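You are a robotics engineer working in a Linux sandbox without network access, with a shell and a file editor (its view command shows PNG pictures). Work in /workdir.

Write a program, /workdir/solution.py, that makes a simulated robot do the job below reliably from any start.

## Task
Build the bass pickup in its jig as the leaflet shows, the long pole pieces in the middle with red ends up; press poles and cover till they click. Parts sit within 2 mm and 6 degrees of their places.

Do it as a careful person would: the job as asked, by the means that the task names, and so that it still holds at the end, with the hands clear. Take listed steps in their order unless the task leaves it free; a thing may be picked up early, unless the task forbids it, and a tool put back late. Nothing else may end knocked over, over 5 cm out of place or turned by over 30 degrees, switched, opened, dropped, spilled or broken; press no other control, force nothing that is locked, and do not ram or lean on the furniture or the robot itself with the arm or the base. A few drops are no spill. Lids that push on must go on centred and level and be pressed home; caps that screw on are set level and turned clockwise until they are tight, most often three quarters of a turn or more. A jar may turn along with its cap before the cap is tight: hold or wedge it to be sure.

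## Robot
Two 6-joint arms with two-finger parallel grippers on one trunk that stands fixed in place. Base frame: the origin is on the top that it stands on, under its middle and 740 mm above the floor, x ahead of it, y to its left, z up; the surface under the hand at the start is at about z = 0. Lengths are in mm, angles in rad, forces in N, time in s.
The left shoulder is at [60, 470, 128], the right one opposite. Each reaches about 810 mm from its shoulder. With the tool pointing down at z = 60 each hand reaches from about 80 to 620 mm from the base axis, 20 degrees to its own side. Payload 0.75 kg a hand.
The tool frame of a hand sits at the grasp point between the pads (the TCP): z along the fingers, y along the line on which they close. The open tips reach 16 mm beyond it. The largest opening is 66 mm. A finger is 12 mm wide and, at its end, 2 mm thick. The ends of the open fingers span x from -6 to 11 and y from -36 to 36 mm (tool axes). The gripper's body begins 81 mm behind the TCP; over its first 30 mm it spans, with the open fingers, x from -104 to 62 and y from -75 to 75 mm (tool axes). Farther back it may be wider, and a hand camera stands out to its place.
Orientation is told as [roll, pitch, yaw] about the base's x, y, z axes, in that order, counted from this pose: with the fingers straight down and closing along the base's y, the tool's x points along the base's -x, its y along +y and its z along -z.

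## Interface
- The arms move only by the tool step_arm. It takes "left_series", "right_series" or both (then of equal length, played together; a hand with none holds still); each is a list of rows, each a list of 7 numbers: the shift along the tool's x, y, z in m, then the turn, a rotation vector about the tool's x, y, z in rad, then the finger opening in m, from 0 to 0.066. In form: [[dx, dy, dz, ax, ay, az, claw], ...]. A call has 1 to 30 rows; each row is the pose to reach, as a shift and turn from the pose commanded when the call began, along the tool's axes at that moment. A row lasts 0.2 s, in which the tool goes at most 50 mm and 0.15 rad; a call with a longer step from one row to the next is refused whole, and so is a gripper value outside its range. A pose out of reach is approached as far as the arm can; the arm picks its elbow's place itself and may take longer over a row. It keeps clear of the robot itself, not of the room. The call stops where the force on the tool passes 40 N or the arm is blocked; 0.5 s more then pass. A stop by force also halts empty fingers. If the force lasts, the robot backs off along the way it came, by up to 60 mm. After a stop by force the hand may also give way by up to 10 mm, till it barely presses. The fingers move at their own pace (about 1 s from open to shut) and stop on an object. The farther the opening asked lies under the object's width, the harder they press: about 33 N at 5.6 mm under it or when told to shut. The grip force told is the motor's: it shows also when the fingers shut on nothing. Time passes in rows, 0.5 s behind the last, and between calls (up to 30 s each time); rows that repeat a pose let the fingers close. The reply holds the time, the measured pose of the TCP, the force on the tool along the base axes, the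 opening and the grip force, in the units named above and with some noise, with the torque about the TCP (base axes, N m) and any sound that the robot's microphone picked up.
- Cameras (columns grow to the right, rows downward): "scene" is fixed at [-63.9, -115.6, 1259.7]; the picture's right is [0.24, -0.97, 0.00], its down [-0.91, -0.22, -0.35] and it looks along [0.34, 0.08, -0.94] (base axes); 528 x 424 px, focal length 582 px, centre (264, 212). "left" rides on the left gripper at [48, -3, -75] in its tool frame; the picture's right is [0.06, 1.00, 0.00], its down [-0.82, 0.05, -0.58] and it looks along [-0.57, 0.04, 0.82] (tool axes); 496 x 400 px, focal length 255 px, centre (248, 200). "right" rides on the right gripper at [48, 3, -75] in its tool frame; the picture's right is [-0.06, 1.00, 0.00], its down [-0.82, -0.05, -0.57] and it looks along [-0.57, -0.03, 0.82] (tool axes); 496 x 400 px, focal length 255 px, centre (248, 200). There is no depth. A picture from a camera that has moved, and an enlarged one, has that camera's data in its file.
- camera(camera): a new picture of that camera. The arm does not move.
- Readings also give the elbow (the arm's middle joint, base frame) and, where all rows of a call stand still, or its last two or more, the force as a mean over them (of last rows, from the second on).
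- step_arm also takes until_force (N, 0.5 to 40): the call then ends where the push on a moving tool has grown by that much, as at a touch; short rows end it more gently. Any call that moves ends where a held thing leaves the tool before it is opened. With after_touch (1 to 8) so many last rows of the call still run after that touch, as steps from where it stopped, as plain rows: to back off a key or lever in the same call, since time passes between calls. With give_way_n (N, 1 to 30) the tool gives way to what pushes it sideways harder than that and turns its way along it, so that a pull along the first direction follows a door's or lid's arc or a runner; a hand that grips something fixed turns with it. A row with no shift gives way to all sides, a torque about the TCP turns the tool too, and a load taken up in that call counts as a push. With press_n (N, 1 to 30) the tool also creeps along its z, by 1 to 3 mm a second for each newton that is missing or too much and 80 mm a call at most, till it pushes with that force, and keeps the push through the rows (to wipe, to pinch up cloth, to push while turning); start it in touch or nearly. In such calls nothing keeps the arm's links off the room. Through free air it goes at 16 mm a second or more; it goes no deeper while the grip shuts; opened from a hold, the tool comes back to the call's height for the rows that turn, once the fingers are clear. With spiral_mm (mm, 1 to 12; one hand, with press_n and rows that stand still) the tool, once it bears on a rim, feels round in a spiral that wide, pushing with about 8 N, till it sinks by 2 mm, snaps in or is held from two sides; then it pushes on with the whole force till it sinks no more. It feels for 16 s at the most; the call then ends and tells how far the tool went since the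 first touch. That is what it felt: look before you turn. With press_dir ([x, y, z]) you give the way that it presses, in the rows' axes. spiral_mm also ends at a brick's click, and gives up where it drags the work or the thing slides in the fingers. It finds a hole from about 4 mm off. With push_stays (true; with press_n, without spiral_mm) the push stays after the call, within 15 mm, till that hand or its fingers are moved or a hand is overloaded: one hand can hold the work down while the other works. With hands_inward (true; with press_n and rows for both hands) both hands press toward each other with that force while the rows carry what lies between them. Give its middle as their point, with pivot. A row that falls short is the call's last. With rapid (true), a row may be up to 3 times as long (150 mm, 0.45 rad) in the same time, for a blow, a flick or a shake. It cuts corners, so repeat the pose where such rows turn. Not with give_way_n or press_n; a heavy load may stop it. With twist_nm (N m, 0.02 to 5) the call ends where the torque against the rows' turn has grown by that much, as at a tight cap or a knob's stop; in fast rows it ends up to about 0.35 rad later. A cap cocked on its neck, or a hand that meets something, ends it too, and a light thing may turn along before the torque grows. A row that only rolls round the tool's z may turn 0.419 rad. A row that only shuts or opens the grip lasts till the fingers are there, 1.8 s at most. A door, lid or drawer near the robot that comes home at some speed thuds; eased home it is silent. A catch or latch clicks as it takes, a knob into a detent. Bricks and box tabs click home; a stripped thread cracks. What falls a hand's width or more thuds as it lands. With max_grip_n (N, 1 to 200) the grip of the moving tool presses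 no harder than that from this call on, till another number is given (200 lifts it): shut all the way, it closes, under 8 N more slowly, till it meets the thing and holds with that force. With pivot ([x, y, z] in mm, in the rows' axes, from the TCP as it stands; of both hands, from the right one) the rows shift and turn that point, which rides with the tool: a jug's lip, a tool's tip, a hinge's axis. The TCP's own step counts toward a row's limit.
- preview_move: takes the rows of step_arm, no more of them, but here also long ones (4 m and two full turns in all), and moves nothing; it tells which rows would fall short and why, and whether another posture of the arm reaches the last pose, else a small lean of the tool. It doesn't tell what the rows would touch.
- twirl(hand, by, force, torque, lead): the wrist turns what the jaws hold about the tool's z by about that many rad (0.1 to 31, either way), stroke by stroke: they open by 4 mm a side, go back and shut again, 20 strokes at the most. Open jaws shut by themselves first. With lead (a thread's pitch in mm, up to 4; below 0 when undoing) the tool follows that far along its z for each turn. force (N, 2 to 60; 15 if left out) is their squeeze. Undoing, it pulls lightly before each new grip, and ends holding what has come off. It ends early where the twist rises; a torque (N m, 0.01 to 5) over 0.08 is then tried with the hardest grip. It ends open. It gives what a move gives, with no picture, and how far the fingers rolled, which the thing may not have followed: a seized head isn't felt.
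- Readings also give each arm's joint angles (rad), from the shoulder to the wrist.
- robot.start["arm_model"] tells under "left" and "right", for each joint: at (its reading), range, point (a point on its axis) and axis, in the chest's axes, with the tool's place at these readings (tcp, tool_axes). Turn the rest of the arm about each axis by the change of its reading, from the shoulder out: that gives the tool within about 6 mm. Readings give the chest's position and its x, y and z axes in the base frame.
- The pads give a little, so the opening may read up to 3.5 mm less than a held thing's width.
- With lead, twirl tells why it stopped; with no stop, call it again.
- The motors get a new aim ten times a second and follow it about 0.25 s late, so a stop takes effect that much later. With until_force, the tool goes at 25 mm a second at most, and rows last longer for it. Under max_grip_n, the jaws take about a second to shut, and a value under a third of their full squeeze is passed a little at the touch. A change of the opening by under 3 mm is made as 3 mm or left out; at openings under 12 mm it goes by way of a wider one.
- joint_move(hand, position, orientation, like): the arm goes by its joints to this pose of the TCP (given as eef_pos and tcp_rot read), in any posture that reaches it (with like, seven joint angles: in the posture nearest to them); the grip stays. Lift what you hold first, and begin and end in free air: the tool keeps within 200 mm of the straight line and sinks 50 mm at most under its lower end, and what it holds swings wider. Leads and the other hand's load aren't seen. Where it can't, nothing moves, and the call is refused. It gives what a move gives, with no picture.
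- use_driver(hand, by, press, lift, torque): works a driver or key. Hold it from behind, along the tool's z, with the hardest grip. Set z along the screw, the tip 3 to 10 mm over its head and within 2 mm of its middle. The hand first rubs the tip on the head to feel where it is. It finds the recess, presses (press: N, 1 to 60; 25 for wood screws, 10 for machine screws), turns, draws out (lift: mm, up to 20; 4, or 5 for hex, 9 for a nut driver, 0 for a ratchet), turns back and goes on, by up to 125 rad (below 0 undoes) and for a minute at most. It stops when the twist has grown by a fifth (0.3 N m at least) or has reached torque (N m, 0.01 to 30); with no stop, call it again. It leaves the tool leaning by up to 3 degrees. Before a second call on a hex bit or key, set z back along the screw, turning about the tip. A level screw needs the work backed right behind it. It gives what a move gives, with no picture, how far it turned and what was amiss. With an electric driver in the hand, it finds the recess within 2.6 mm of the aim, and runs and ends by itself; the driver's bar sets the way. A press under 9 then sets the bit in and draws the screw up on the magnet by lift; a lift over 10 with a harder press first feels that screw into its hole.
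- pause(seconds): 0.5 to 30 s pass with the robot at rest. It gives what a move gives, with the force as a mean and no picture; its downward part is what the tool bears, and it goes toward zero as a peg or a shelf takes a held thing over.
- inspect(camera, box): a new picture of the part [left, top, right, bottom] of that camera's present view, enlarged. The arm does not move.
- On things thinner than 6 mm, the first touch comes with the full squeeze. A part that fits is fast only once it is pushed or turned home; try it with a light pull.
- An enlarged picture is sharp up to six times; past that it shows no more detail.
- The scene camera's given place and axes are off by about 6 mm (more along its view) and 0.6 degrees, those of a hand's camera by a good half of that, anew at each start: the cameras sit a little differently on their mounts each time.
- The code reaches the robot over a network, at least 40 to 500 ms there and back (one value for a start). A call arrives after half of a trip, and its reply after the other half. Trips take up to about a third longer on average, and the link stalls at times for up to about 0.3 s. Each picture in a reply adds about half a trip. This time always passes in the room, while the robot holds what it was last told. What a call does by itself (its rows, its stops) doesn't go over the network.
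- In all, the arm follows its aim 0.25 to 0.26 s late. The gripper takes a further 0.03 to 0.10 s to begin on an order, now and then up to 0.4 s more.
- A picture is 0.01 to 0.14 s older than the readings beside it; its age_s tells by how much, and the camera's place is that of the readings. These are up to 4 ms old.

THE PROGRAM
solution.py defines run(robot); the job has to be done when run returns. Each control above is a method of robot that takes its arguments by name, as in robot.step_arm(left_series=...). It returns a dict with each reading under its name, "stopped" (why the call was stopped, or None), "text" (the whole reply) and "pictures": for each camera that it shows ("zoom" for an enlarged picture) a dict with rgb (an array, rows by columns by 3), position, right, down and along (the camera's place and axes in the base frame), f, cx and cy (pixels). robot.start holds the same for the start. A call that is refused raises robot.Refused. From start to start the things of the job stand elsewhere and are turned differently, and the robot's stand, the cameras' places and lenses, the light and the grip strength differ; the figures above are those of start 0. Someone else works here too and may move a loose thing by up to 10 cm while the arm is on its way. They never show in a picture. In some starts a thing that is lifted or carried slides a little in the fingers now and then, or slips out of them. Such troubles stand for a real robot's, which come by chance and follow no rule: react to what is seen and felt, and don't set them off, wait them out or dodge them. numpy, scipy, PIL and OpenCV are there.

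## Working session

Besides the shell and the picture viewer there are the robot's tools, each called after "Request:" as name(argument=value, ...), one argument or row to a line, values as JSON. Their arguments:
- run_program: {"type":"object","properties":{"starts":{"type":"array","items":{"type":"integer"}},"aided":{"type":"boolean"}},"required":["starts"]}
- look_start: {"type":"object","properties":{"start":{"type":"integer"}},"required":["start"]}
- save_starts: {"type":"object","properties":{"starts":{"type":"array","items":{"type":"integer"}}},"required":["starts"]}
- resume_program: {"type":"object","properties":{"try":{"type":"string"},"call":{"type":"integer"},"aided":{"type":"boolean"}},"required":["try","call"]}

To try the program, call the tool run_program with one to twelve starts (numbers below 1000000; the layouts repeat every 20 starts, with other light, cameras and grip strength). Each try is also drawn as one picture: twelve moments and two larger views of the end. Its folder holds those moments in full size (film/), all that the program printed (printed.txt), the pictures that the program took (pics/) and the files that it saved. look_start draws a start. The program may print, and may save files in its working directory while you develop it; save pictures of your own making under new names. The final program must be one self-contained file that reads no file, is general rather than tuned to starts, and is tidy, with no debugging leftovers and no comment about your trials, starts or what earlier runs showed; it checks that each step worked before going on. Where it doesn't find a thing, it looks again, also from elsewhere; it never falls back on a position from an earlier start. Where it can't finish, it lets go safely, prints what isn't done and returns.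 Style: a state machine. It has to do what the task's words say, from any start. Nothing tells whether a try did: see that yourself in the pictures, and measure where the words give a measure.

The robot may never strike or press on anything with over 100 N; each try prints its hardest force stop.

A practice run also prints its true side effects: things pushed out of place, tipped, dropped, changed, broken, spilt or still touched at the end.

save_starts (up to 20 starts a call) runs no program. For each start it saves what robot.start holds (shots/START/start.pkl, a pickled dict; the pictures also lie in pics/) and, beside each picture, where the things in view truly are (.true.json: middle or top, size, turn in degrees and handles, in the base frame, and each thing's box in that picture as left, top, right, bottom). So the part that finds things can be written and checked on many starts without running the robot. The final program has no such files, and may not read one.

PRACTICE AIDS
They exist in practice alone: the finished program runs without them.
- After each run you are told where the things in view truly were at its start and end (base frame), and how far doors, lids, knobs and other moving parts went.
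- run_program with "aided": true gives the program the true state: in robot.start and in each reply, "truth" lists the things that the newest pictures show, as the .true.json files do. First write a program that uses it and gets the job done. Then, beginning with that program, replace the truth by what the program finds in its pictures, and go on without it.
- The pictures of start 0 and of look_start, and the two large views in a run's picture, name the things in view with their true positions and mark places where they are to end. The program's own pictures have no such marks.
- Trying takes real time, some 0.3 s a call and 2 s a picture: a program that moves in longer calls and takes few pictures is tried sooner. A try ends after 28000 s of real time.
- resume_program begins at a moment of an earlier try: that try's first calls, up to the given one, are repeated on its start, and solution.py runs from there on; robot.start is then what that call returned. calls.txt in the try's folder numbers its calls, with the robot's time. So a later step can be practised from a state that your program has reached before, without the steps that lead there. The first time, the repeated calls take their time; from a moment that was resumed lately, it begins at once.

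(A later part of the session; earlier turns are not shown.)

View /workdir/tmp/scenes0.png

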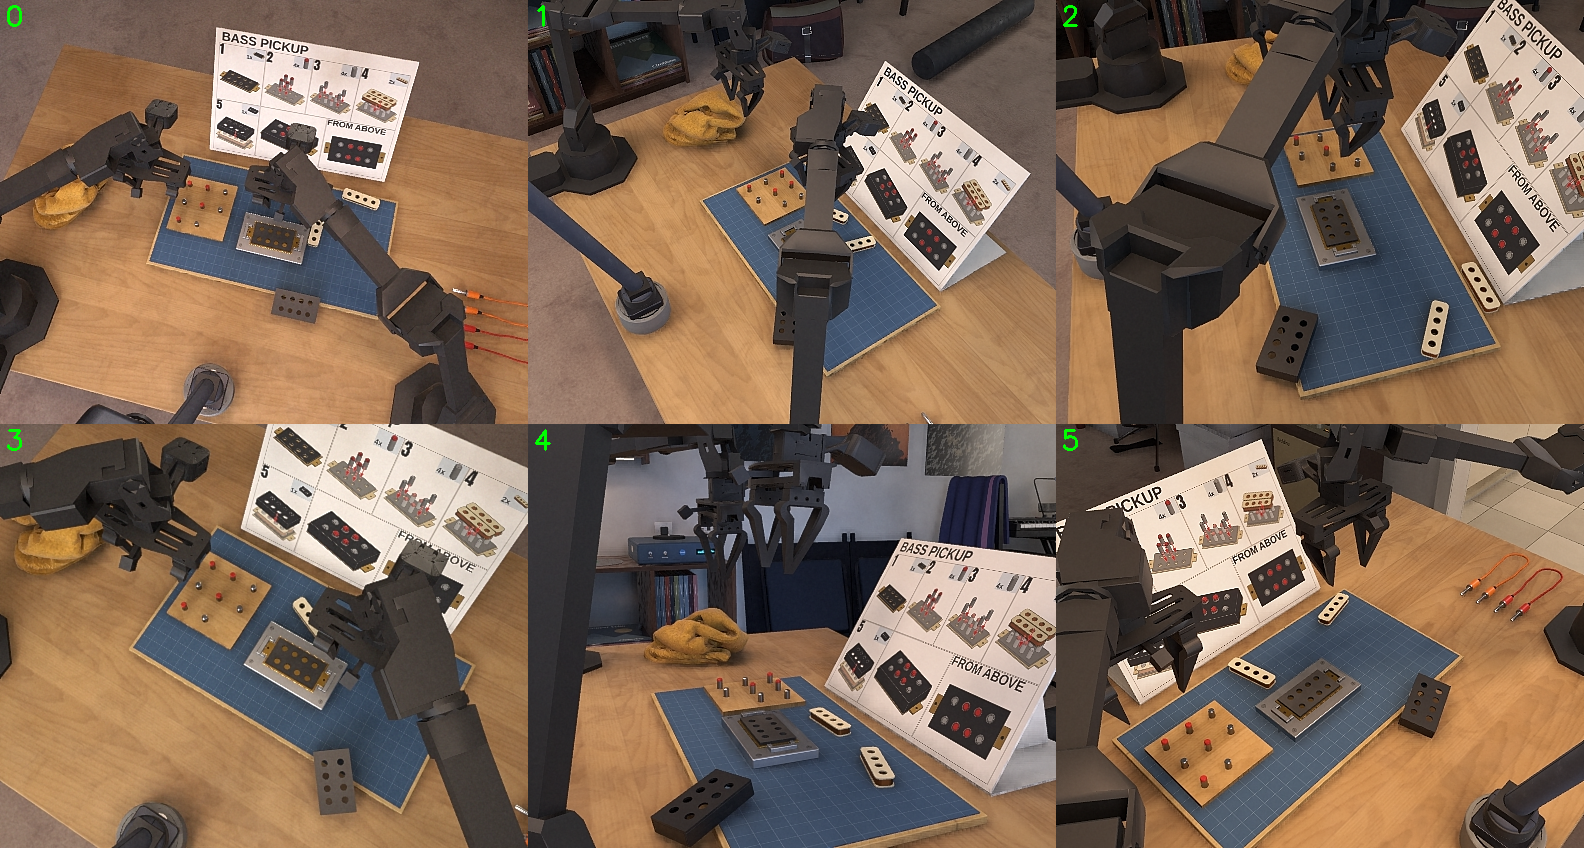

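View /workdir/tmp/scenes1.png

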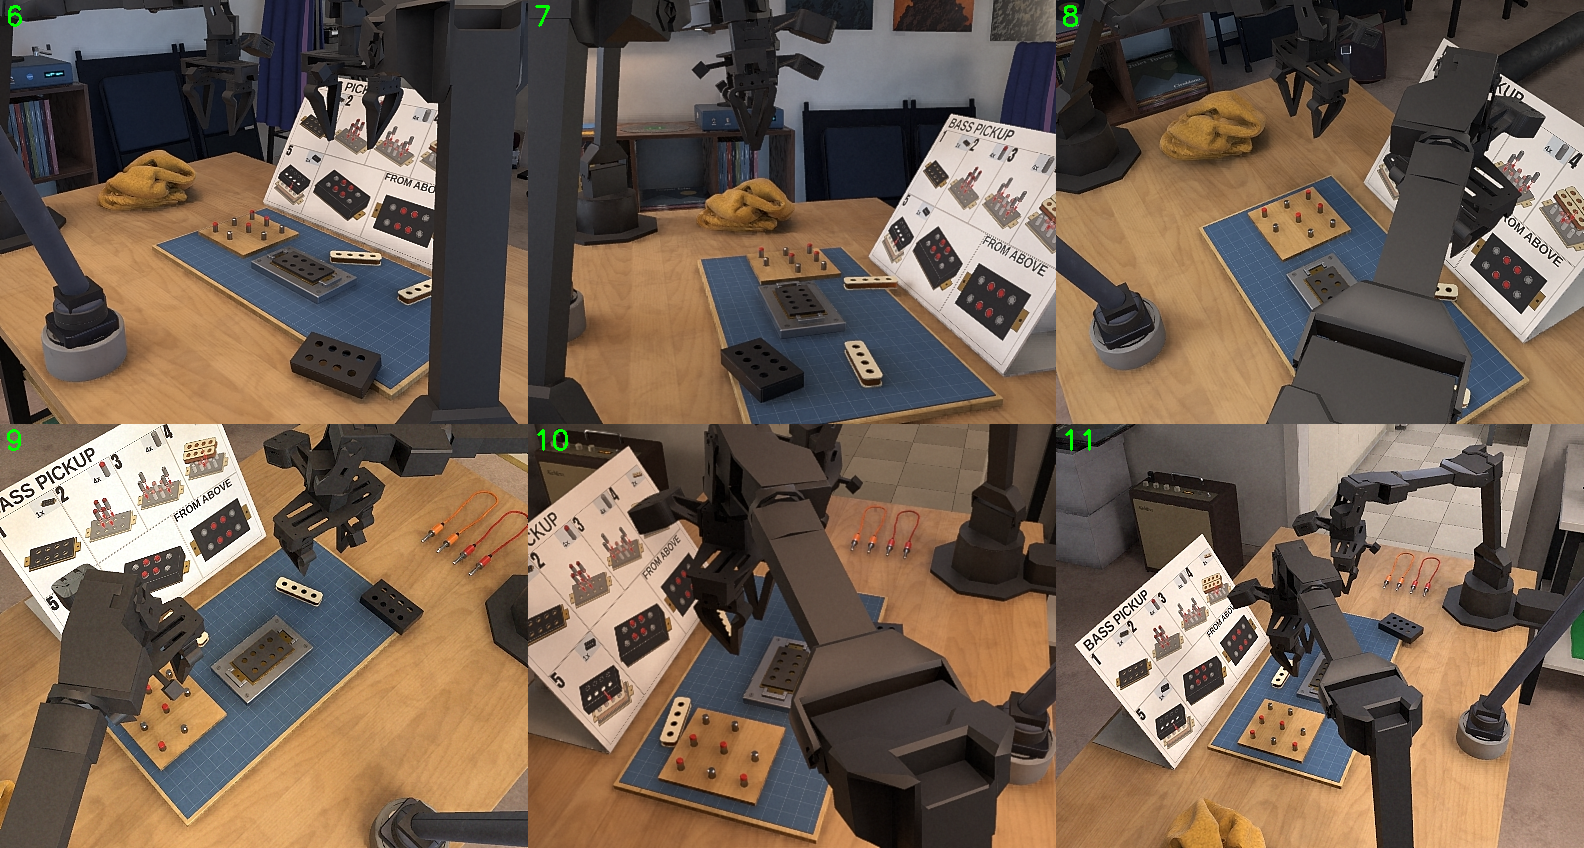

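View /workdir/tmp/scenes2.png

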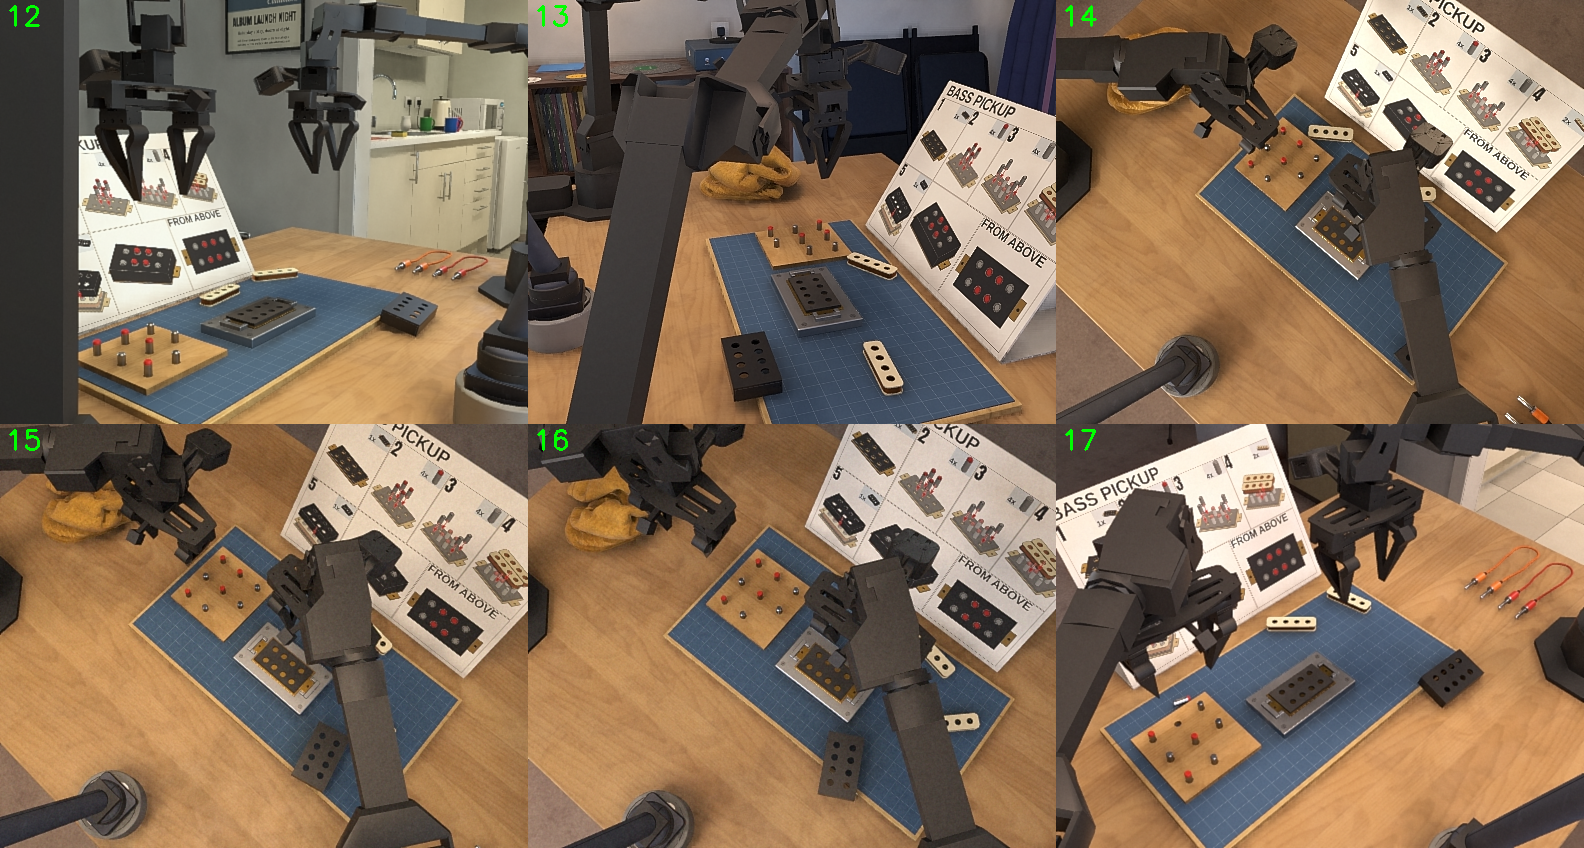

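```bash
cd /workdir; python3 -c "
import json,pickle
for s in range(20):
    t=json.load(open(f'shots/{s}/pics/000_scene.true.json'))['things']
    d=pickle.load(open(f'shots/{s}/start.pkl','rb'))
    print('==',s,d['left_eef_pos'],d['right_eef_pos'],d['pictures']['scene']['position'],d['pictures']['scene']['f'],d['pictures']['right']['f'],d['chest position'])
    poles=[]
    for x in t:
        if 'pole' in x['name']: poles.append((x['name'][0],*map(int,x['centre']),x['tilt']))
        else: print('  ',x['name'],x['centre'],x.get('size'),x.get('yaw'),x.get('tilt'),x.get('foot_top_z'))
    print('  ',sorted(poles))
"
```

```text
== 0 [310.7, 170.7, 262.4] [345.2, -80.0, 233.3] [ -63.9 -115.6 1259.7] 582.5 254.8 [-0.2, -0.1, 128.2]
   pickup coil [393.0, -140.0, 18.0] [85.0, 24.0, 12.0] -3.0 0 [12.0, 24.0]
   pickup coil [486.0, -223.0, 18.0] [85.0, 24.0, 12.0] -98.0 0 [12.0, 24.0]
   pickup cover [211.0, -132.0, 18.0] [96.0, 56.0, 19.0] -89.0 17 [0.0, 35.0]
   pickup baseplate [345.0, -50.0, 29.0] [116.0, 56.0, 7.0] -90.0 0 [26.0, 33.0]
   pickup project board [365.0, -50.0, 16.0] [520.0, 280.0, 32.0] -90.0 0 [0.0, 32.0]
   pickup leaflet [636.0, -56.0, 133.0] [420.0, 193.0, 265.0] -88.0 0 [0.0, 265.0]
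   tour t-shirt [364.0, 436.0, 35.0] None None None None
   [('l', 335, 165, 25, 0), ('l', 380, 123, 25, 0), ('l', 425, 123, 25, 0), ('l', 425, 165, 25, 0), ('s', 335, 123, 23, 0), ('s', 380, 81, 23, 0), ('s', 380, 165, 23, 0), ('s', 425, 81, 23, 0)]
== 1 [357.0, 218.1, 235.4] [346.2, -74.9, 233.4] [ -94.3 -689.5 1008.7] 582.5 254.8 [-0.1, 0.1, 127.9]
   pickup coil [455.0, 8.0, 18.0] [85.0, 24.0, 12.0] -61.0 0 [12.0, 24.0]
   pickup coil [449.0, -99.0, 18.0] [85.0, 24.0, 12.0] -15.0 0 [12.0, 24.0]
   pickup cover [226.0, -181.0, 22.0] [96.0, 56.0, 19.0] -127.0 0 [12.0, 31.0]
   pickup baseplate [345.0, -50.0, 29.0] [116.0, 56.0, 7.0] -90.0 0 [26.0, 33.0]
   pickup project board [365.0, -50.0, 16.0] [520.0, 280.0, 32.0] -90.0 0 [0.0, 32.0]
   tour t-shirt [364.0, 436.0, 35.0] None None None None
   pickup leaflet [627.0, -70.0, 133.0] [420.0, 193.0, 265.0] -90.0 0 [0.0, 265.0]
   [('l', 335, 165, 25, 0), ('l', 380, 123, 25, 0), ('l', 425, 123, 25, 0), ('l', 425, 165, 25, 0), ('s', 335, 123, 23, 0), ('s', 380, 81, 23, 0), ('s', 380, 165, 23, 0)]
== 2 [277.3, 85.3, 273.0] [329.6, -130.1, 275.8] [ 160.1 -642.1  699.2] 582.5 254.8 [0.1, 0.0, 127.9]
   pickup coil [426.0, -265.0, 18.0] [85.0, 24.0, 12.0] 57.0 0 [12.0, 24.0]
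   pickup coil [522.0, -209.0, 6.0] [85.0, 24.0, 12.0] 91.0 0 [0.0, 12.0]
   pickup cover [227.0, -237.0, 22.0] [96.0, 56.0, 19.0] 59.0 0 [12.0, 31.0]
   pickup baseplate [345.0, -50.0, 29.0] [116.0, 56.0, 7.0] -90.0 0 [26.0, 33.0]
   pickup project board [365.0, -50.0, 16.0] [520.0, 280.0, 32.0] -90.0 0 [0.0, 32.0]
   pickup leaflet [640.0, -34.0, 133.0] [420.0, 193.0, 265.0] -90.0 0 [0.0, 265.0]
   tour t-shirt [364.0, 436.0, 35.0] None None None None
   [('l', 335, 165, 25, 0), ('l', 380, 123, 25, 0), ('l', 425, 123, 25, 0), ('l', 425, 165, 25, 0), ('s', 335, 123, 23, 0), ('s', 380, 81, 23, 0), ('s', 380, 165, 23, 0), ('s', 425, 81, 23, 0)]
== 3 [318.7, 154.0, 235.0] [325.3, -140.2, 256.1] [ 104.9 -133.5  915.4] 551.4 254.8 [-0.1, -0.0, 127.9]
   pickup coil [424.0, -179.0, 18.0] [85.0, 24.0, 12.0] -121.0 0 [12.0, 24.0]
   pickup coil [429.0, -33.0, 18.0] [85.0, 24.0, 12.0] 65.0 0 [12.0, 24.0]
   pickup cover [214.0, -196.0, 20.0] [96.0, 56.0, 19.0] -143.0 11 [0.0, 40.0]
   pickup baseplate [345.0, -50.0, 29.0] [116.0, 56.0, 7.0] -90.0 0 [26.0, 33.0]
   pickup project board [365.0, -50.0, 16.0] [520.0, 280.0, 32.0] -90.0 0 [0.0, 32.0]
   tour t-shirt [364.0, 436.0, 35.0] None None None None
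   pickup leaflet [625.0, -38.0, 133.0] [420.0, 193.0, 265.0] -88.0 0 [0.0, 265.0]
   orange patch plug [328.0, -489.0, 7.0] [14.0, 14.0, 68.0] 11.0 90 [0.0, 14.0]
   [('l', 335, 165, 25, 0), ('l', 380, 123, 25, 0), ('l', 425, 123, 25, 0), ('l', 425, 165, 25, 0), ('s', 335, 123, 23, 0), ('s', 380, 81, 23, 0), ('s', 380, 165, 23, 0), ('s', 425, 81, 23, 0)]
== 4 [329.7, 129.9, 234.3] [328.6, -133.5, 273.1] [ 102.1 -755.   348.5] 582.5 254.8 [0.2, -0.1, 128.1]
   pickup coil [442.0, -180.0, 18.0] [85.0, 24.0, 12.0] -105.0 0 [12.0, 24.0]
   pickup coil [449.0, -29.0, 18.0] [85.0, 24.0, 12.0] 97.0 0 [12.0, 24.0]
   pickup cover [222.0, -201.0, 21.0] [96.0, 56.0, 19.0] -150.0 12 [0.0, 42.0]
   pickup baseplate [345.0, -50.0, 29.0] [116.0, 56.0, 7.0] -90.0 0 [26.0, 33.0]
   pickup project board [365.0, -50.0, 16.0] [520.0, 280.0, 32.0] -90.0 0 [0.0, 32.0]
   pickup leaflet [631.0, -51.0, 133.0] [420.0, 193.0, 265.0] -87.0 0 [0.0, 265.0]
   tour t-shirt [364.0, 436.0, 35.0] None None None None
   orange patch plug [328.0, -489.0, 7.0] [14.0, 14.0, 68.0] 11.0 90 [0.0, 14.0]
   [('l', 335, 165, 25, 0), ('l', 380, 123, 25, 0), ('l', 425, 123, 25, 0), ('l', 425, 165, 25, 0), ('s', 335, 123, 23, 0), ('s', 380, 81, 23, 0), ('s', 380, 165, 23, 0), ('s', 425, 81, 23, 0)]
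== 5 [334.6, 252.2, 236.2] [346.3, -74.2, 234.0] [-95.7 447.7 715.2] 582.5 254.8 [-0.0, 0.1, 128.0]
   pickup coil [452.0, 27.0, 18.0] [85.0, 24.0, 12.0] 11.0 0 [12.0, 24.0]
   pickup coil [468.0, -190.0, 18.0] [85.0, 24.0, 12.0] 105.0 0 [12.0, 24.0]
   pickup cover [205.0, -116.0, 18.0] [96.0, 56.0, 19.0] 111.0 11 [0.0, 36.0]
   pickup baseplate [345.0, 0.0, 29.0] [116.0, 56.0, 7.0] -90.0 0 [26.0, 33.0]
   pickup project board [365.0, 0.0, 16.0] [520.0, 280.0, 32.0] -90.0 0 [0.0, 32.0]
   tour t-shirt [364.0, 486.0, 35.0] None None None None
   pickup leaflet [636.0, -20.0, 133.0] [420.0, 193.0, 265.0] -90.0 0 [0.0, 265.0]
   orange patch plug [328.0, -439.0, 7.0] [14.0, 14.0, 68.0] 11.0 90 [0.0, 14.0]
   [('l', 335, 215, 25, 0), ('l', 380, 173, 25, 0), ('l', 425, 173, 25, 0), ('l', 425, 215, 25, 0), ('s', 335, 173, 23, 0), ('s', 380, 131, 23, 0), ('s', 380, 215, 23, 0), ('s', 425, 131, 23, 0)]
== 6 [327.2, 136.7, 234.4] [322.4, -145.1, 271.0] [-229.1 -586.1  446.1] 551.8 254.8 [0.1, -0.0, 128.0]
   pickup coil [450.0, -73.0, 18.0] [85.0, 24.0, 12.0] -48.0 0 [12.0, 24.0]
   pickup coil [441.0, -209.0, 18.0] [85.0, 24.0, 12.0] -10.0 0 [12.0, 24.0]
   pickup cover [211.0, -236.0, 19.0] [96.0, 56.0, 19.0] -77.0 14 [0.0, 37.0]
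   pickup baseplate [345.0, -50.0, 29.0] [116.0, 56.0, 7.0] -90.0 0 [26.0, 33.0]
   pickup project board [365.0, -50.0, 16.0] [520.0, 280.0, 32.0] -90.0 0 [0.0, 32.0]
   pickup leaflet [627.0, 38.0, 133.0] [420.0, 193.0, 265.0] -89.0 0 [0.0, 265.0]
   tour t-shirt [364.0, 436.0, 35.0] None None None None
   orange patch plug [328.0, -489.0, 7.0] [14.0, 14.0, 68.0] 11.0 90 [0.0, 14.0]
   [('l', 335, 165, 25, 0), ('l', 380, 123, 25, 0), ('l', 425, 123, 25, 0), ('l', 425, 165, 25, 0), ('s', 335, 123, 23, 0), ('s', 380, 81, 23, 0), ('s', 380, 165, 23, 0), ('s', 425, 81, 23, 0)]
== 7 [320.8, 151.5, 235.0] [271.9, -99.6, 278.1] [ 151.3 -762.   367.3] 568.7 254.8 [-0.1, 0.0, 128.0]
   pickup coil [481.0, 10.0, 18.0] [85.0, 24.0, 12.0] -11.0 0 [12.0, 24.0]
   pickup coil [378.0, -215.0, 18.0] [85.0, 24.0, 12.0] -95.0 0 [12.0, 24.0]
   pickup cover [258.0, -202.0, 22.0] [96.0, 56.0, 19.0] 108.0 0 [12.0, 31.0]
   pickup baseplate [345.0, -50.0, 29.0] [116.0, 56.0, 7.0] -90.0 0 [26.0, 33.0]
   pickup project board [365.0, -50.0, 16.0] [520.0, 280.0, 32.0] -90.0 0 [0.0, 32.0]
   tour t-shirt [364.0, 436.0, 35.0] None None None None
   pickup leaflet [635.0, -50.0, 133.0] [420.0, 193.0, 265.0] -90.0 0 [0.0, 265.0]
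   [('l', 335, 165, 25, 0), ('l', 380, 123, 25, 0), ('l', 425, 123, 25, 0), ('l', 425, 165, 25, 0), ('s', 335, 123, 23, 0), ('s', 380, 81, 23, 0), ('s', 380, 165, 23, 0), ('s', 425, 81, 23, 0)]
== 8 [349.0, 63.5, 233.2] [339.4, -245.0, 274.4] [ -14.7 -563.5  746.4] 582.5 254.8 [0.0, -0.1, 128.0]
   pickup coil [330.0, -308.0, 18.0] [85.0, 24.0, 12.0] -49.0 0 [12.0, 24.0]
   pickup coil [430.0, -168.0, 18.0] [85.0, 24.0, 12.0] 143.0 0 [12.0, 24.0]
   pickup baseplate [295.0, -100.0, 29.0] [116.0, 56.0, 7.0] -90.0 0 [26.0, 33.0]
   pickup project board [315.0, -100.0, 16.0] [520.0, 280.0, 32.0] -90.0 0 [0.0, 32.0]
   pickup leaflet [591.0, -99.0, 133.0] [420.0, 193.0, 265.0] -90.0 0 [0.0, 265.0]
   tour t-shirt [314.0, 386.0, 35.0] None None None None
   [('l', 285, 115, 25, 0), ('l', 330, 73, 25, 0), ('l', 375, 73, 25, 0), ('l', 375, 115, 25, 0), ('s', 285, 73, 23, 0), ('s', 330, 31, 23, 0), ('s', 330, 115, 23, 0), ('s', 375, 31, 23, 0)]
== 9 [314.8, 163.3, 235.4] [323.6, -144.1, 234.8] [ 13.8 252.2 824.7] 554.8 254.8 [0.0, -0.1, 127.9]
   pickup coil [401.0, -192.0, 18.0] [85.0, 24.0, 12.0] 20.0 0 [12.0, 24.0]
   pickup coil [477.0, 5.0, 18.0] [85.0, 24.0, 12.0] -169.0 0 [12.0, 24.0]
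   pickup cover [266.0, -284.0, 22.0] [96.0, 56.0, 19.0] 180.0 0 [12.0, 31.0]
   pickup baseplate [345.0, -50.0, 29.0] [116.0, 56.0, 7.0] -90.0 0 [26.0, 33.0]
   pickup project board [365.0, -50.0, 16.0] [520.0, 280.0, 32.0] -90.0 0 [0.0, 32.0]
   tour t-shirt [364.0, 436.0, 35.0] None None None None
   pickup leaflet [637.0, -37.0, 133.0] [420.0, 193.0, 265.0] -89.0 0 [0.0, 265.0]
   orange patch plug [328.0, -489.0, 7.0] [14.0, 14.0, 68.0] 11.0 90 [0.0, 14.0]
   [('l', 335, 165, 25, 0), ('l', 380, 123, 25, 0), ('l', 425, 123, 25, 0), ('l', 425, 165, 25, 0), ('s', 335, 123, 23, 0), ('s', 380, 81, 23, 0), ('s', 380, 165, 23, 0), ('s', 425, 81, 23, 0)]
== 10 [330.4, 128.1, 264.2] [324.7, -140.9, 235.2] [147.5 576.2 652.3] 582.5 254.8 [-0.0, 0.0, 127.9]
   pickup coil [487.0, -133.0, 18.0] [85.0, 24.0, 12.0] 127.0 0 [12.0, 24.0]
   pickup coil [468.0, 90.0, 18.0] [85.0, 24.0, 12.0] 100.0 0 [12.0, 24.0]
   pickup cover [228.0, -174.0, 22.0] [96.0, 56.0, 19.0] -169.0 0 [12.0, 31.0]
   pickup baseplate [345.0, -50.0, 29.0] [116.0, 56.0, 7.0] -90.0 0 [26.0, 33.0]
   pickup project board [365.0, -50.0, 16.0] [520.0, 280.0, 32.0] -90.0 0 [0.0, 32.0]
   pickup leaflet [635.0, -50.0, 133.0] [420.0, 193.0, 265.0] -90.0 0 [0.0, 265.0]
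   tour t-shirt [364.0, 436.0, 35.0] None None None None
   orange patch plug [328.0, -489.0, 7.0] [14.0, 14.0, 68.0] 11.0 90 [0.0, 14.0]
   [('l', 335, 165, 25, 0), ('l', 380, 123, 25, 0), ('l', 425, 123, 25, 0), ('l', 425, 165, 25, 0), ('s', 335, 123, 23, 0), ('s', 380, 81, 23, 0), ('s', 380, 165, 23, 0), ('s', 425, 81, 23, 0)]
== 11 [328.4, 133.3, 234.9] [328.3, -132.2, 235.0] [ 24.5 852.5 888.8] 582.5 254.8 [0.1, -0.0, 128.1]
   pickup coil [386.0, -209.0, 18.0] [85.0, 24.0, 12.0] -78.0 0 [12.0, 24.0]
   pickup coil [443.0, -30.0, 18.0] [85.0, 24.0, 12.0] 90.0 0 [12.0, 24.0]
   pickup cover [237.0, -278.0, 22.0] [96.0, 56.0, 19.0] -21.0 0 [12.0, 31.0]
   pickup baseplate [345.0, -50.0, 29.0] [116.0, 56.0, 7.0] -90.0 0 [26.0, 33.0]
   pickup project board [365.0, -50.0, 16.0] [520.0, 280.0, 32.0] -90.0 0 [0.0, 32.0]
   pickup leaflet [629.0, 65.0, 133.0] [420.0, 193.0, 265.0] -91.0 0 [0.0, 265.0]
   tour t-shirt [364.0, 436.0, 35.0] None None None None
   orange patch plug [328.0, -489.0, 7.0] [14.0, 14.0, 68.0] 11.0 90 [0.0, 14.0]
   [('l', 335, 165, 25, 0), ('l', 380, 123, 25, 0), ('l', 425, 123, 25, 0), ('l', 425, 165, 25, 0), ('s', 335, 123, 23, 0), ('s', 380, 81, 23, 0), ('s', 380, 165, 23, 0), ('s', 425, 81, 23, 0)]
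== 12 [318.9, 154.6, 235.3] [315.4, -161.6, 235.7] [-144.7  572.   310.8] 582.5 254.8 [0.1, 0.1, 127.9]
   pickup coil [465.0, -248.0, 18.0] [85.0, 24.0, 12.0] 59.0 0 [12.0, 24.0]
   pickup coil [465.0, -101.0, 18.0] [85.0, 24.0, 12.0] 96.0 0 [12.0, 24.0]
   pickup cover [195.0, -214.0, 16.0] [96.0, 56.0, 19.0] -84.0 13 [0.0, 32.0]
   pickup baseplate [345.0, -50.0, 29.0] [116.0, 56.0, 7.0] -90.0 0 [26.0, 33.0]
   pickup project board [365.0, -50.0, 16.0] [520.0, 280.0, 32.0] -90.0 0 [0.0, 32.0]
   tour t-shirt [364.0, 436.0, 35.0] None None None None
   pickup leaflet [625.0, -59.0, 133.0] [420.0, 193.0, 265.0] -91.0 0 [0.0, 265.0]
   orange patch plug [328.0, -489.0, 7.0] [14.0, 14.0, 68.0] 11.0 90 [0.0, 14.0]
   [('l', 335, 165, 25, 0), ('l', 380, 123, 25, 0), ('l', 425, 123, 25, 0), ('l', 425, 165, 25, 0), ('s', 335, 123, 23, 0), ('s', 380, 81, 23, 0), ('s', 380, 165, 23, 0), ('s', 425, 81, 23, 0)]
== 13 [312.5, 166.5, 235.1] [348.6, -62.1, 233.0] [ 124.6 -727.4  465.9] 573.5 254.8 [-0.0, -0.1, 127.9]
   pickup coil [463.0, 17.0, 18.0] [85.0, 24.0, 12.0] 123.0 0 [12.0, 24.0]
   pickup coil [378.0, -215.0, 18.0] [85.0, 24.0, 12.0] -95.0 0 [12.0, 24.0]
   pickup cover [227.0, -170.0, 22.0] [96.0, 56.0, 19.0] 89.0 0 [12.0, 31.0]
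   pickup baseplate [345.0, -50.0, 29.0] [116.0, 56.0, 7.0] -90.0 0 [26.0, 33.0]
   pickup project board [365.0, -50.0, 16.0] [520.0, 280.0, 32.0] -90.0 0 [0.0, 32.0]
   pickup leaflet [622.0, -22.0, 133.0] [420.0, 193.0, 265.0] -89.0 0 [0.0, 265.0]
   tour t-shirt [364.0, 436.0, 35.0] None None None None
   [('l', 335, 165, 25, 0), ('l', 380, 123, 25, 0), ('l', 425, 123, 25, 0), ('l', 425, 165, 25, 0), ('s', 335, 123, 23, 0), ('s', 380, 81, 23, 0), ('s', 380, 165, 23, 0), ('s', 425, 81, 23, 0)]
== 14 [321.6, 149.2, 235.1] [340.9, -95.1, 233.8] [ 151.1 -164.7  953.9] 535.4 254.8 [0.1, 0.1, 128.0]
   pickup coil [483.0, 96.0, 18.0] [85.0, 24.0, 12.0] 126.0 0 [12.0, 24.0]
   pickup coil [489.0, -98.0, 18.0] [85.0, 24.0, 12.0] -48.0 0 [12.0, 24.0]
   pickup cover [261.0, -304.0, 22.0] [96.0, 56.0, 19.0] -102.0 0 [12.0, 31.0]
   pickup baseplate [345.0, -50.0, 29.0] [116.0, 56.0, 7.0] -90.0 0 [26.0, 33.0]
   pickup project board [365.0, -50.0, 16.0] [520.0, 280.0, 32.0] -90.0 0 [0.0, 32.0]
   pickup leaflet [635.0, -50.0, 133.0] [420.0, 193.0, 265.0] -90.0 0 [0.0, 265.0]
   tour t-shirt [364.0, 436.0, 35.0] None None None None
   [('l', 335, 165, 25, 0), ('l', 380, 123, 25, 0), ('l', 425, 123, 25, 0), ('l', 425, 165, 25, 0), ('s', 335, 123, 23, 0), ('s', 380, 81, 23, 0), ('s', 380, 165, 23, 0), ('s', 425, 81, 23, 0)]
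== 15 [322.9, 146.4, 234.5] [342.6, -89.7, 233.4] [ 111.3 -220.3  920. ] 558.0 254.8 [0.1, 0.0, 127.9]
   pickup coil [494.0, -122.0, 18.0] [85.0, 24.0, 12.0] 81.0 0 [12.0, 24.0]
   pickup coil [378.0, -215.0, 18.0] [85.0, 24.0, 12.0] -95.0 0 [12.0, 24.0]
   pickup cover [272.0, -193.0, 22.0] [96.0, 56.0, 19.0] 13.0 0 [12.0, 31.0]
   pickup baseplate [345.0, -50.0, 29.0] [116.0, 56.0, 7.0] -90.0 0 [26.0, 33.0]
   pickup project board [365.0, -50.0, 16.0] [520.0, 280.0, 32.0] -90.0 0 [0.0, 32.0]
   pickup leaflet [638.0, -81.0, 133.0] [420.0, 193.0, 265.0] -91.0 0 [0.0, 265.0]
   tour t-shirt [364.0, 436.0, 35.0] None None None None
   [('l', 335, 165, 25, 0), ('l', 380, 123, 25, 0), ('l', 425, 123, 25, 0), ('l', 425, 165, 25, 0), ('s', 335, 123, 23, 0), ('s', 380, 81, 23, 0), ('s', 380, 165, 23, 0), ('s', 425, 81, 23, 0)]
== 16 [313.9, 165.5, 280.2] [340.8, -96.3, 234.0] [ 105.5 -181.   919.6] 578.4 254.8 [-0.0, 0.0, 127.9]
   pickup coil [479.0, -164.0, 18.0] [85.0, 24.0, 12.0] -103.0 0 [12.0, 24.0]
   pickup coil [403.0, -251.0, 18.0] [85.0, 24.0, 12.0] -46.0 0 [12.0, 24.0]
   pickup cover [241.0, -157.0, 22.0] [96.0, 56.0, 19.0] -152.0 0 [12.0, 31.0]
   pickup baseplate [345.0, -50.0, 29.0] [116.0, 56.0, 7.0] -90.0 0 [26.0, 33.0]
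   pickup project board [365.0, -50.0, 16.0] [520.0, 280.0, 32.0] -90.0 0 [0.0, 32.0]
   pickup leaflet [631.0, -57.0, 133.0] [420.0, 193.0, 265.0] -92.0 0 [0.0, 265.0]
   tour t-shirt [364.0, 436.0, 35.0] None None None None
   [('l', 335, 165, 25, 0), ('l', 380, 123, 25, 0), ('l', 425, 123, 25, 0), ('l', 425, 165, 25, 0), ('s', 335, 123, 23, 0), ('s', 380, 81, 23, 0), ('s', 380, 165, 23, 0), ('s', 425, 81, 23, 0)]
== 17 [322.9, 146.8, 234.6] [276.4, -89.1, 270.5] [-90.  336.9 719.2] 582.5 254.8 [0.0, -0.1, 128.1]
   pickup coil [471.0, -142.0, 18.0] [85.0, 24.0, 12.0] -133.0 0 [12.0, 24.0]
   pickup coil [448.0, -261.0, 18.0] [85.0, 24.0, 12.0] 12.0 0 [12.0, 24.0]
   pickup cover [205.0, -245.0, 17.0] [96.0, 56.0, 19.0] 88.0 14 [0.0, 34.0]
   pickup baseplate [345.0, -50.0, 29.0] [116.0, 56.0, 7.0] -90.0 0 [26.0, 33.0]
   pickup project board [365.0, -50.0, 16.0] [520.0, 280.0, 32.0] -90.0 0 [0.0, 32.0]
   tour t-shirt [364.0, 436.0, 35.0] None None None None
   pickup leaflet [641.0, -78.0, 133.0] [420.0, 193.0, 265.0] -89.0 0 [0.0, 265.0]
   [('l', 335, 165, 25, 0), ('l', 380, 123, 25, 0), ('l', 425, 165, 25, 0), ('l', 459, 93, 17, 90), ('s', 335, 123, 23, 0), ('s', 380, 81, 23, 0), ('s', 380, 165, 23, 0), ('s', 425, 81, 23, 0)]
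== 18 [336.4, 110.1, 259.8] [319.8, -152.8, 272.6] [-67.9 194.9 809.3] 578.0 254.8 [-0.1, -0.1, 128.0]
   pickup coil [432.0, -126.0, 18.0] [85.0, 24.0, 12.0] -110.0 0 [12.0, 24.0]
   pickup coil [358.0, -309.0, 18.0] [85.0, 24.0, 12.0] -153.0 0 [12.0, 24.0]
   pickup cover [235.0, -367.0, 20.0] [96.0, 56.0, 19.0] -88.0 13 [0.0, 41.0]
   pickup baseplate [295.0, -100.0, 29.0] [116.0, 56.0, 7.0] -90.0 0 [26.0, 33.0]
   pickup project board [315.0, -100.0, 16.0] [520.0, 280.0, 32.0] -90.0 0 [0.0, 32.0]
   pickup leaflet [588.0, -174.0, 133.0] [420.0, 193.0, 265.0] -91.0 0 [0.0, 265.0]
   tour t-shirt [314.0, 386.0, 35.0] None None None None
   [('l', 285, 115, 25, 0), ('l', 330, 73, 25, 0), ('l', 375, 73, 25, 0), ('l', 375, 115, 25, 0), ('s', 285, 73, 23, 0), ('s', 330, 31, 23, 0), ('s', 330, 115, 23, 0), ('s', 375, 31, 23, 0)]
== 19 [327.8, 136.3, 282.6] [332.8, -121.6, 235.4] [ 68.9 796.3 879.7] 582.5 254.8 [-0.1, -0.2, 128.1]
   pickup coil [441.0, -132.0, 18.0] [85.0, 24.0, 12.0] 126.0 0 [12.0, 24.0]
   pickup coil [464.0, -13.0, 18.0] [85.0, 24.0, 12.0] -157.0 0 [12.0, 24.0]
   pickup cover [299.0, -247.0, 22.0] [96.0, 56.0, 19.0] -112.0 0 [12.0, 31.0]
   pickup baseplate [345.0, -50.0, 29.0] [116.0, 56.0, 7.0] -90.0 0 [26.0, 33.0]
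   pickup project board [365.0, -50.0, 16.0] [520.0, 280.0, 32.0] -90.0 0 [0.0, 32.0]
   pickup leaflet [632.0, -31.0, 133.0] [420.0, 193.0, 265.0] -93.0 0 [0.0, 265.0]
   tour t-shirt [364.0, 436.0, 35.0] None None None None
   orange patch plug [328.0, -489.0, 7.0] [14.0, 14.0, 68.0] 11.0 90 [0.0, 14.0]
   [('l', 335, 165, 25, 0), ('l', 380, 123, 25, 0), ('l', 425, 123, 25, 0), ('l', 425, 165, 25, 0), ('s', 335, 123, 23, 0), ('s', 380, 81, 23, 0), ('s', 380, 165, 23, 0), ('s', 425, 81, 23, 0)]
```

```bash
cd /workdir; cat > solution.py <<'EOF'
import numpy as np
def run(robot):
    r = robot.inspect(camera="scene", box=[205, 20, 425, 190]); print(r["text"])
    print({k:v for k,v in r["pictures"]["zoom"].items() if k!='rgb'}, r["pictures"]["zoom"]["rgb"].shape)
    r = robot.inspect(camera="scene", box=[210, 35, 320, 115])
    r = robot.inspect(camera="scene", box=[310, 45, 420, 135])
    r = robot.inspect(camera="right", box=[200, 0, 365, 130])
    print({k:v for k,v in r["pictures"]["zoom"].items() if k!='rgb'}, r["pictures"]["zoom"]["rgb"].shape)
    r = robot.inspect(camera="left", box=[150, 75, 280, 205])
    r = robot.inspect(camera="right", box=[120, 210, 370, 400])
    r = robot.inspect(camera="right", box=[150, 70, 240, 170])
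    print({k:v for k,v in r["pictures"]["zoom"].items() if k!='rgb'}, r["pictures"]["zoom"]["rgb"].shape)
    print(r.keys())
    r = robot.step_arm(right_series=[[0,0,0,0,0,0,0.066]]); print(r["text"]); print(r.keys(), r["pictures"].keys())
    r = robot.pause(seconds=0.5); print(r["text"]); print(r.keys())
    r = robot.camera(camera="left"); print(r["text"]); print(r.keys())
    print([a for a in dir(robot) if not a.startswith('_')])
EOF
```

```text
(no output)
```

Request:
run_program(
  starts=[0],
  aided=true,
)

```text
start 0: the program ran to its end; ended at 4 s after 10 calls; force stops 0; side effects: none; picture: runs/003_start0/film.png
truly, at the start (base frame, mm): pickup coil middle [393.0, -140.0, 18.0], turned -3.0 degrees; pickup coil middle [486.0, -223.0, 18.0], turned -98.0 degrees; short pole piece middle [380.0, 165.0, 23.0], turned -90.0 degrees; long pole piece middle [425.0, 165.0, 25.0], turned -90.0 degrees; long pole piece middle [335.0, 165.0, 25.0], turned -90.0 degrees; short pole piece middle [380.0, 81.0, 23.0], turned -90.0 degrees; short pole piece middle [425.0, 81.0, 23.0], turned -90.0 degrees; long pole piece middle [380.0, 123.0, 25.0], turned -90.0 degrees; long pole piece middle [425.0, 123.0, 25.0], turned -90.0 degrees; short pole piece middle [335.0, 123.0, 23.0], turned -90.0 degrees; pickup cover middle [211.0, -132.0, 18.0], turned -89.0 degrees; pickup baseplate middle [345.0, -50.0, 29.0], turned -90.0 degrees; pickup project board middle [365.0, -50.0, 16.0], turned -90.0 degrees; pickup leaflet middle [636.0, -56.0, 133.0], turned -88.0 degrees; tour t-shirt middle [364.0, 436.0, 35.0], its own corners (two of the hem, then the upper outer ends) [[388.0, 376.0, 1.0], [341.0, 427.0, 1.0], [375.0, 542.0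, 1.0], [403.0, 460.0, 1.0]], the middle of its top edge [386.0, 452.0, 77.0], 17% lying open
truly, at the end (base frame, mm): pickup coil middle [393.0, -140.0, 18.0], turned -3.0 degrees; pickup coil middle [486.0, -223.0, 18.0], turned -98.0 degrees; short pole piece middle [380.0, 165.0, 23.0], turned -90.0 degrees; long pole piece middle [425.0, 165.0, 25.0], turned -90.0 degrees; long pole piece middle [335.0, 165.0, 25.0], turned -90.0 degrees; short pole piece middle [380.0, 81.0, 23.0], turned -90.0 degrees; short pole piece middle [425.0, 81.0, 23.0], turned -90.0 degrees; long pole piece middle [380.0, 123.0, 25.0], turned -90.0 degrees; long pole piece middle [425.0, 123.0, 25.0], turned -90.0 degrees; short pole piece middle [335.0, 123.0, 23.0], turned -90.0 degrees; pickup cover middle [211.0, -132.0, 18.0], turned -89.0 degrees; pickup baseplate middle [345.0, -50.0, 29.0], turned -90.0 degrees; pickup project board middle [365.0, -50.0, 16.0], turned -90.0 degrees; pickup leaflet middle [636.0, -56.0, 133.0], turned -88.0 degrees; tour t-shirt middle [364.0, 436.0, 35.0], its own corners (two of the hem, then the upper outer ends) [[388.0, 376.0, 1.0], [341.0, 427.0, 1.0], [375.0, 542.0, 1.0], [403.0, 460.0, 1.0]], the middle of its top edge [386.0, 452.0, 77.0], 17% lying open
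, -1.4, 1.4]
left_mean force: [0.73, -1.15, 1.12]
left_wrist_torque: [-0.02, 0.07, -0.01]
left_finger_gap: 66.1
left_grasp_force: 0.1
left_joint angles: [0.873, 0.122, 0.0, 1.302, 0.0, 1.728, 0.871]
left_elbow: [122.0, 397.1, 418.2]
right_eef_pos: [345.2, -80.0, 233.2]
right_tcp_rot: [-0.012, 0.009, 0.0]
right_ft_force: [2.6, 3.0, 1.2]
right_mean force: [2.11, 3.38, 2.02]
right_wrist_torque: [-0.05, -0.03, -0.06]
right_finger_gap: 66.1
right_grasp_force: 0.0
right_joint angles: [0.939, 0.492, 0.0, 0.848, 0.002, 1.817, 0.939]
right_elbow: [175.0, -313.0, 364.1]
right joints allow a turn about the tool's z of: [2.094, -3.84]
chest position: [-0.2, -0.1, 128.2]
chest axes: [[1.0, 0.0, 0.0], [0.0, 1.0, 0.0], [0.0, 0.0, 1.0]]
dict_keys(['stopped', 'text', 'time', 'left_eef_pos', 'left_tcp_rot', 'left_ft_force', 'left_mean force', 'left_wrist_torque', 'left_finger_gap', 'left_grasp_force', 'left_joint angles', 'left_elbow', 'right_eef_pos', 'right_tcp_rot', 'right_ft_force', 'right_mean force', 'right_wrist_torque', 'right_finger_gap', 'right_grasp_force', 'right_joint angles', 'right_elbow', "right joints allow a turn about the tool's z of", 'chest position', 'chest axes', 'truth', 'pictures']) dict_keys([])
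time: 4.0
left_eef_pos: [310.7, 170.9, 262.3]
left_tcp_rot: [0.009, 0.007, 0.0]
left_ft_force: [0.3, -0.4, 1.3]
left_mean force: [0.21, -0.94, 0.67]
left_wrist_torque: [-0.01, 0.05, -0.01]
left_finger_gap: 66.1
left_grasp_force: 0.1
left_joint angles: [0.873, 0.122, 0.0, 1.302, 0.0, 1.728, 0.871]
left_elbow: [122.0, 397.1, 418.2]
right_eef_pos: [345.2, -80.0, 233.2]
right_tcp_rot: [-0.012, 0.01, 0.0]
right_ft_force: [1.9, 2.4, 1.0]
right_mean force: [1.95, 3.06, 1.93]
right_wrist_torque: [-0.09, -0.04, 0.0]
right_finger_gap: 66.1
right_grasp_force: 0.0
right_joint angles: [0.939, 0.492, 0.0, 0.85, 0.002, 1.817, 0.939]
right_elbow: [175.0, -313.0, 364.1]
chest position: [-0.2, -0.1, 128.2]
chest axes: [[1.0, 0.0, 0.0], [0.0, 1.0, 0.0], [0.0, 0.0, 1.0]]
dict_keys(['stopped', 'text', 'time', 'left_eef_pos', 'left_tcp_rot', 'left_ft_force', 'left_mean force', 'left_wrist_torque', 'left_finger_gap', 'left_grasp_force', 'left_joint angles', 'left_elbow', 'right_eef_pos', 'right_tcp_rot', 'right_ft_force', 'right_mean force', 'right_wrist_torque', 'right_finger_gap', 'right_grasp_force', 'right_joint angles', 'right_elbow', 'chest position', 'chest axes', 'truth', 'pictures'])
taken
dict_keys(['stopped', 'text', 'taken', 'truth', 'pictures'])
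['Refused', 'start']
```

```bash
cd /workdir; ls -R runs/003_start0; cat runs/003_start0/printed.txt | head -40; cat runs/003_start0/calls.txt; python3 -c "
from PIL import Image;import glob
for f in sorted(glob.glob('runs/003_start0/pics/*.png')): print(f,Image.open(f).size)"
```

```text
runs/003_start0:
calls.txt
film
film.png
pics
printed.txt
solution.py

runs/003_start0/film:
00_0s.png
01_0s.png
02_0s.png
03_0s.png
04_0s.png
05_0s.png
06_4s.png
07_4s.png
08_4s.png
09_4s.png
10_4s.png
11_4s.png

runs/003_start0/pics:
000_left.json
000_left.png
000_right.json
000_right.png
000_scene.json
000_scene.png
001_zoom.json
001_zoom.png
002_zoom.json
002_zoom.png
003_zoom.json
003_zoom.png
004_zoom.json
004_zoom.png
005_zoom.json
005_zoom.png
006_zoom.json
006_zoom.png
007_zoom.json
007_zoom.png
010_left.json
010_left.png
2.40 times; it has an f, cx and cy of its own
{'position': array([ -63.9, -115.6, 1259.7]), 'right': array([ 0.2379, -0.9713,  0.    ]), 'down': array([-0.9086, -0.2225, -0.3535]), 'along': array([ 0.3434,  0.0841, -0.9354]), 'f': 1397.9, 'cx': 141.6, 'cy': 468.8, 'age_s': 0.106} (424, 528, 3)
{'position': array([298.2, -76.5, 308.4]), 'right': array([ 0.0589,  0.9981, -0.0124]), 'down': array([ 0.8216, -0.0413,  0.5685]), 'along': array([ 0.567 , -0.0436, -0.8226]), 'f': 766.0, 'cx': 144.3, 'cy': 601.2, 'age_s': 0.118} (400, 496, 3)
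{'position': array([298.2, -76.5, 308.4]), 'right': array([ 0.0589,  0.9981, -0.0124]), 'down': array([ 0.8216, -0.0414,  0.5684]), 'along': array([ 0.5669, -0.0437, -0.8226]), 'f': 1019.3, 'cx': 460.0, 'cy': 520.0, 'age_s': 0.103} (400, 496, 3)
dict_keys(['stopped', 'text', '4.00 times; it has an f, cx and cy of its own', 'truth', 'pictures'])
time: 2.9
left_eef_pos: [310.7, 170.9, 262.3]
left_tcp_rot: [0.009, 0.007, 0.0]
left_ft_force: [-0.1, -1.4, 1.4]
left_mean force: [0.73, -1.15, 1.12]
left_wrist_torque: [-0.02, 0.07, -0.01]
left_finger_gap: 66.1
left_grasp_force: 0.1
left_joint angles: [0.873, 0.122, 0.0, 1.302, 0.0, 1.728, 0.871]
left_elbow: [122.0, 397.1, 418.2]
right_eef_pos: [345.2, -80.0, 233.2]
right_tcp_rot: [-0.012, 0.009, 0.0]
right_ft_force: [2.6, 3.0, 1.2]
right_mean force: [2.11, 3.38, 2.02]
right_wrist_torque: [-0.05, -0.03, -0.06]
right_finger_gap: 66.1
right_grasp_force: 0.0
right_joint angles: [0.939, 0.492, 0.0, 0.848, 0.002, 1.817, 0.939]
right_elbow: [175.0, -313.0, 364.1]
right joints allow a turn about the tool's z of: [2.094, -3.84]
chest position: [-0.2, -0.1, 128.2]
chest axes: [[1.0, 0.0, 0.0], [0.0, 1.0, 0.0], [0.0, 0.0, 1.0]]
dict_keys(['stopped', 'text', 'time', 'left_eef_pos', 'left_tcp_rot', 'left_ft_force', 'left_mean force', 'left_wrist_torque', 'left_finger_gap', 'left_grasp_force', 'left_joint angles', 'left_elbow', 'right_eef_pos', 'right_tcp_rot', 'right_ft_force', 'right_mean force', 'right_wrist_torque', 'right_finger_gap', 'right_grasp_force', 'right_joint angles', 'right_elbow', "right joints allow a turn about the tool's z of", 'chest position', 'chest axes', 'truth', 'pictures']) dict_keys([])
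time: 4.0
left_eef_pos: [310.7, 170.9, 262.3]
left_tcp_rot: [0.009, 0.007, 0.0]
left_ft_force: [0.3, -0.4, 1.3]
left_mean force: [0.21, -0.94, 0.67]
left_wrist_torque: [-0.01, 0.05, -0.01]
left_finger_gap: 66.1
left_grasp_force: 0.1
left_joint angles: [0.873, 0.122, 0.0, 1.302, 0.0, 1.728, 0.871]
left_elbow: [122.0, 397.1, 418.2]
right_eef_pos: [345.2, -80.0, 233.2]
right_tcp_rot: [-0.012, 0.01, 0.0]
1 0.1 s inspect
2 0.4 s inspect
3 0.7 s inspect
4 1.0 s inspect
5 1.3 s inspect
6 1.6 s inspect
7 1.8 s inspect
8 2.9 s step_arm
9 4.0 s pause
10 4.2 s camera
runs/003_start0/pics/000_left.png (496, 400)
runs/003_start0/pics/000_right.png (496, 400)
runs/003_start0/pics/000_scene.png (528, 424)
runs/003_start0/pics/001_zoom.png (528, 424)
runs/003_start0/pics/002_zoom.png (528, 424)
runs/003_start0/pics/003_zoom.png (528, 424)
runs/003_start0/pics/004_zoom.png (496, 400)
runs/003_start0/pics/005_zoom.png (496, 400)
runs/003_start0/pics/006_zoom.png (496, 400)
runs/003_start0/pics/007_zoom.png (496, 400)
runs/003_start0/pics/010_left.png (496, 400)
```

```bash
cd /workdir; cat > mont.py <<'EOF'
import sys,cv2,numpy as np,os
def mont(files,out,cols=3,scale=1.0,label=True):
    ims=[]
    for f in files:
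        im=cv2.imread(f) if isinstance(f,str) else f
        if scale!=1: im=cv2.resize(im,None,fx=scale,fy=scale,interpolation=cv2.INTER_CUBIC if scale>1 else cv2.INTER_AREA)
        if label and isinstance(f,str): cv2.putText(im,os.path.basename(f)[:-4],(3,14),0,0.5,(0,255,0),1)
        ims.append(im)
    H=max(i.shape[0] for i in ims);W=max(i.shape[1] for i in ims)
    rows=(len(ims)+cols-1)//cols
    M=np.zeros((H*rows,W*cols,3),np.uint8)
    for k,i in enumerate(ims): M[k//cols*H:k//cols*H+i.shape[0],k%cols*W:k%cols*W+i.shape[1]]=i
    cv2.imwrite(out,M)
if __name__=='__main__':
    mont(sys.argv[4:],sys.argv[1],int(sys.argv[2]),float(sys.argv[3]))
EOF
python3 mont.py tmp/m.png 3 1 runs/003_start0/pics/00[1-6]_zoom.png
```

```text
(no output)
```

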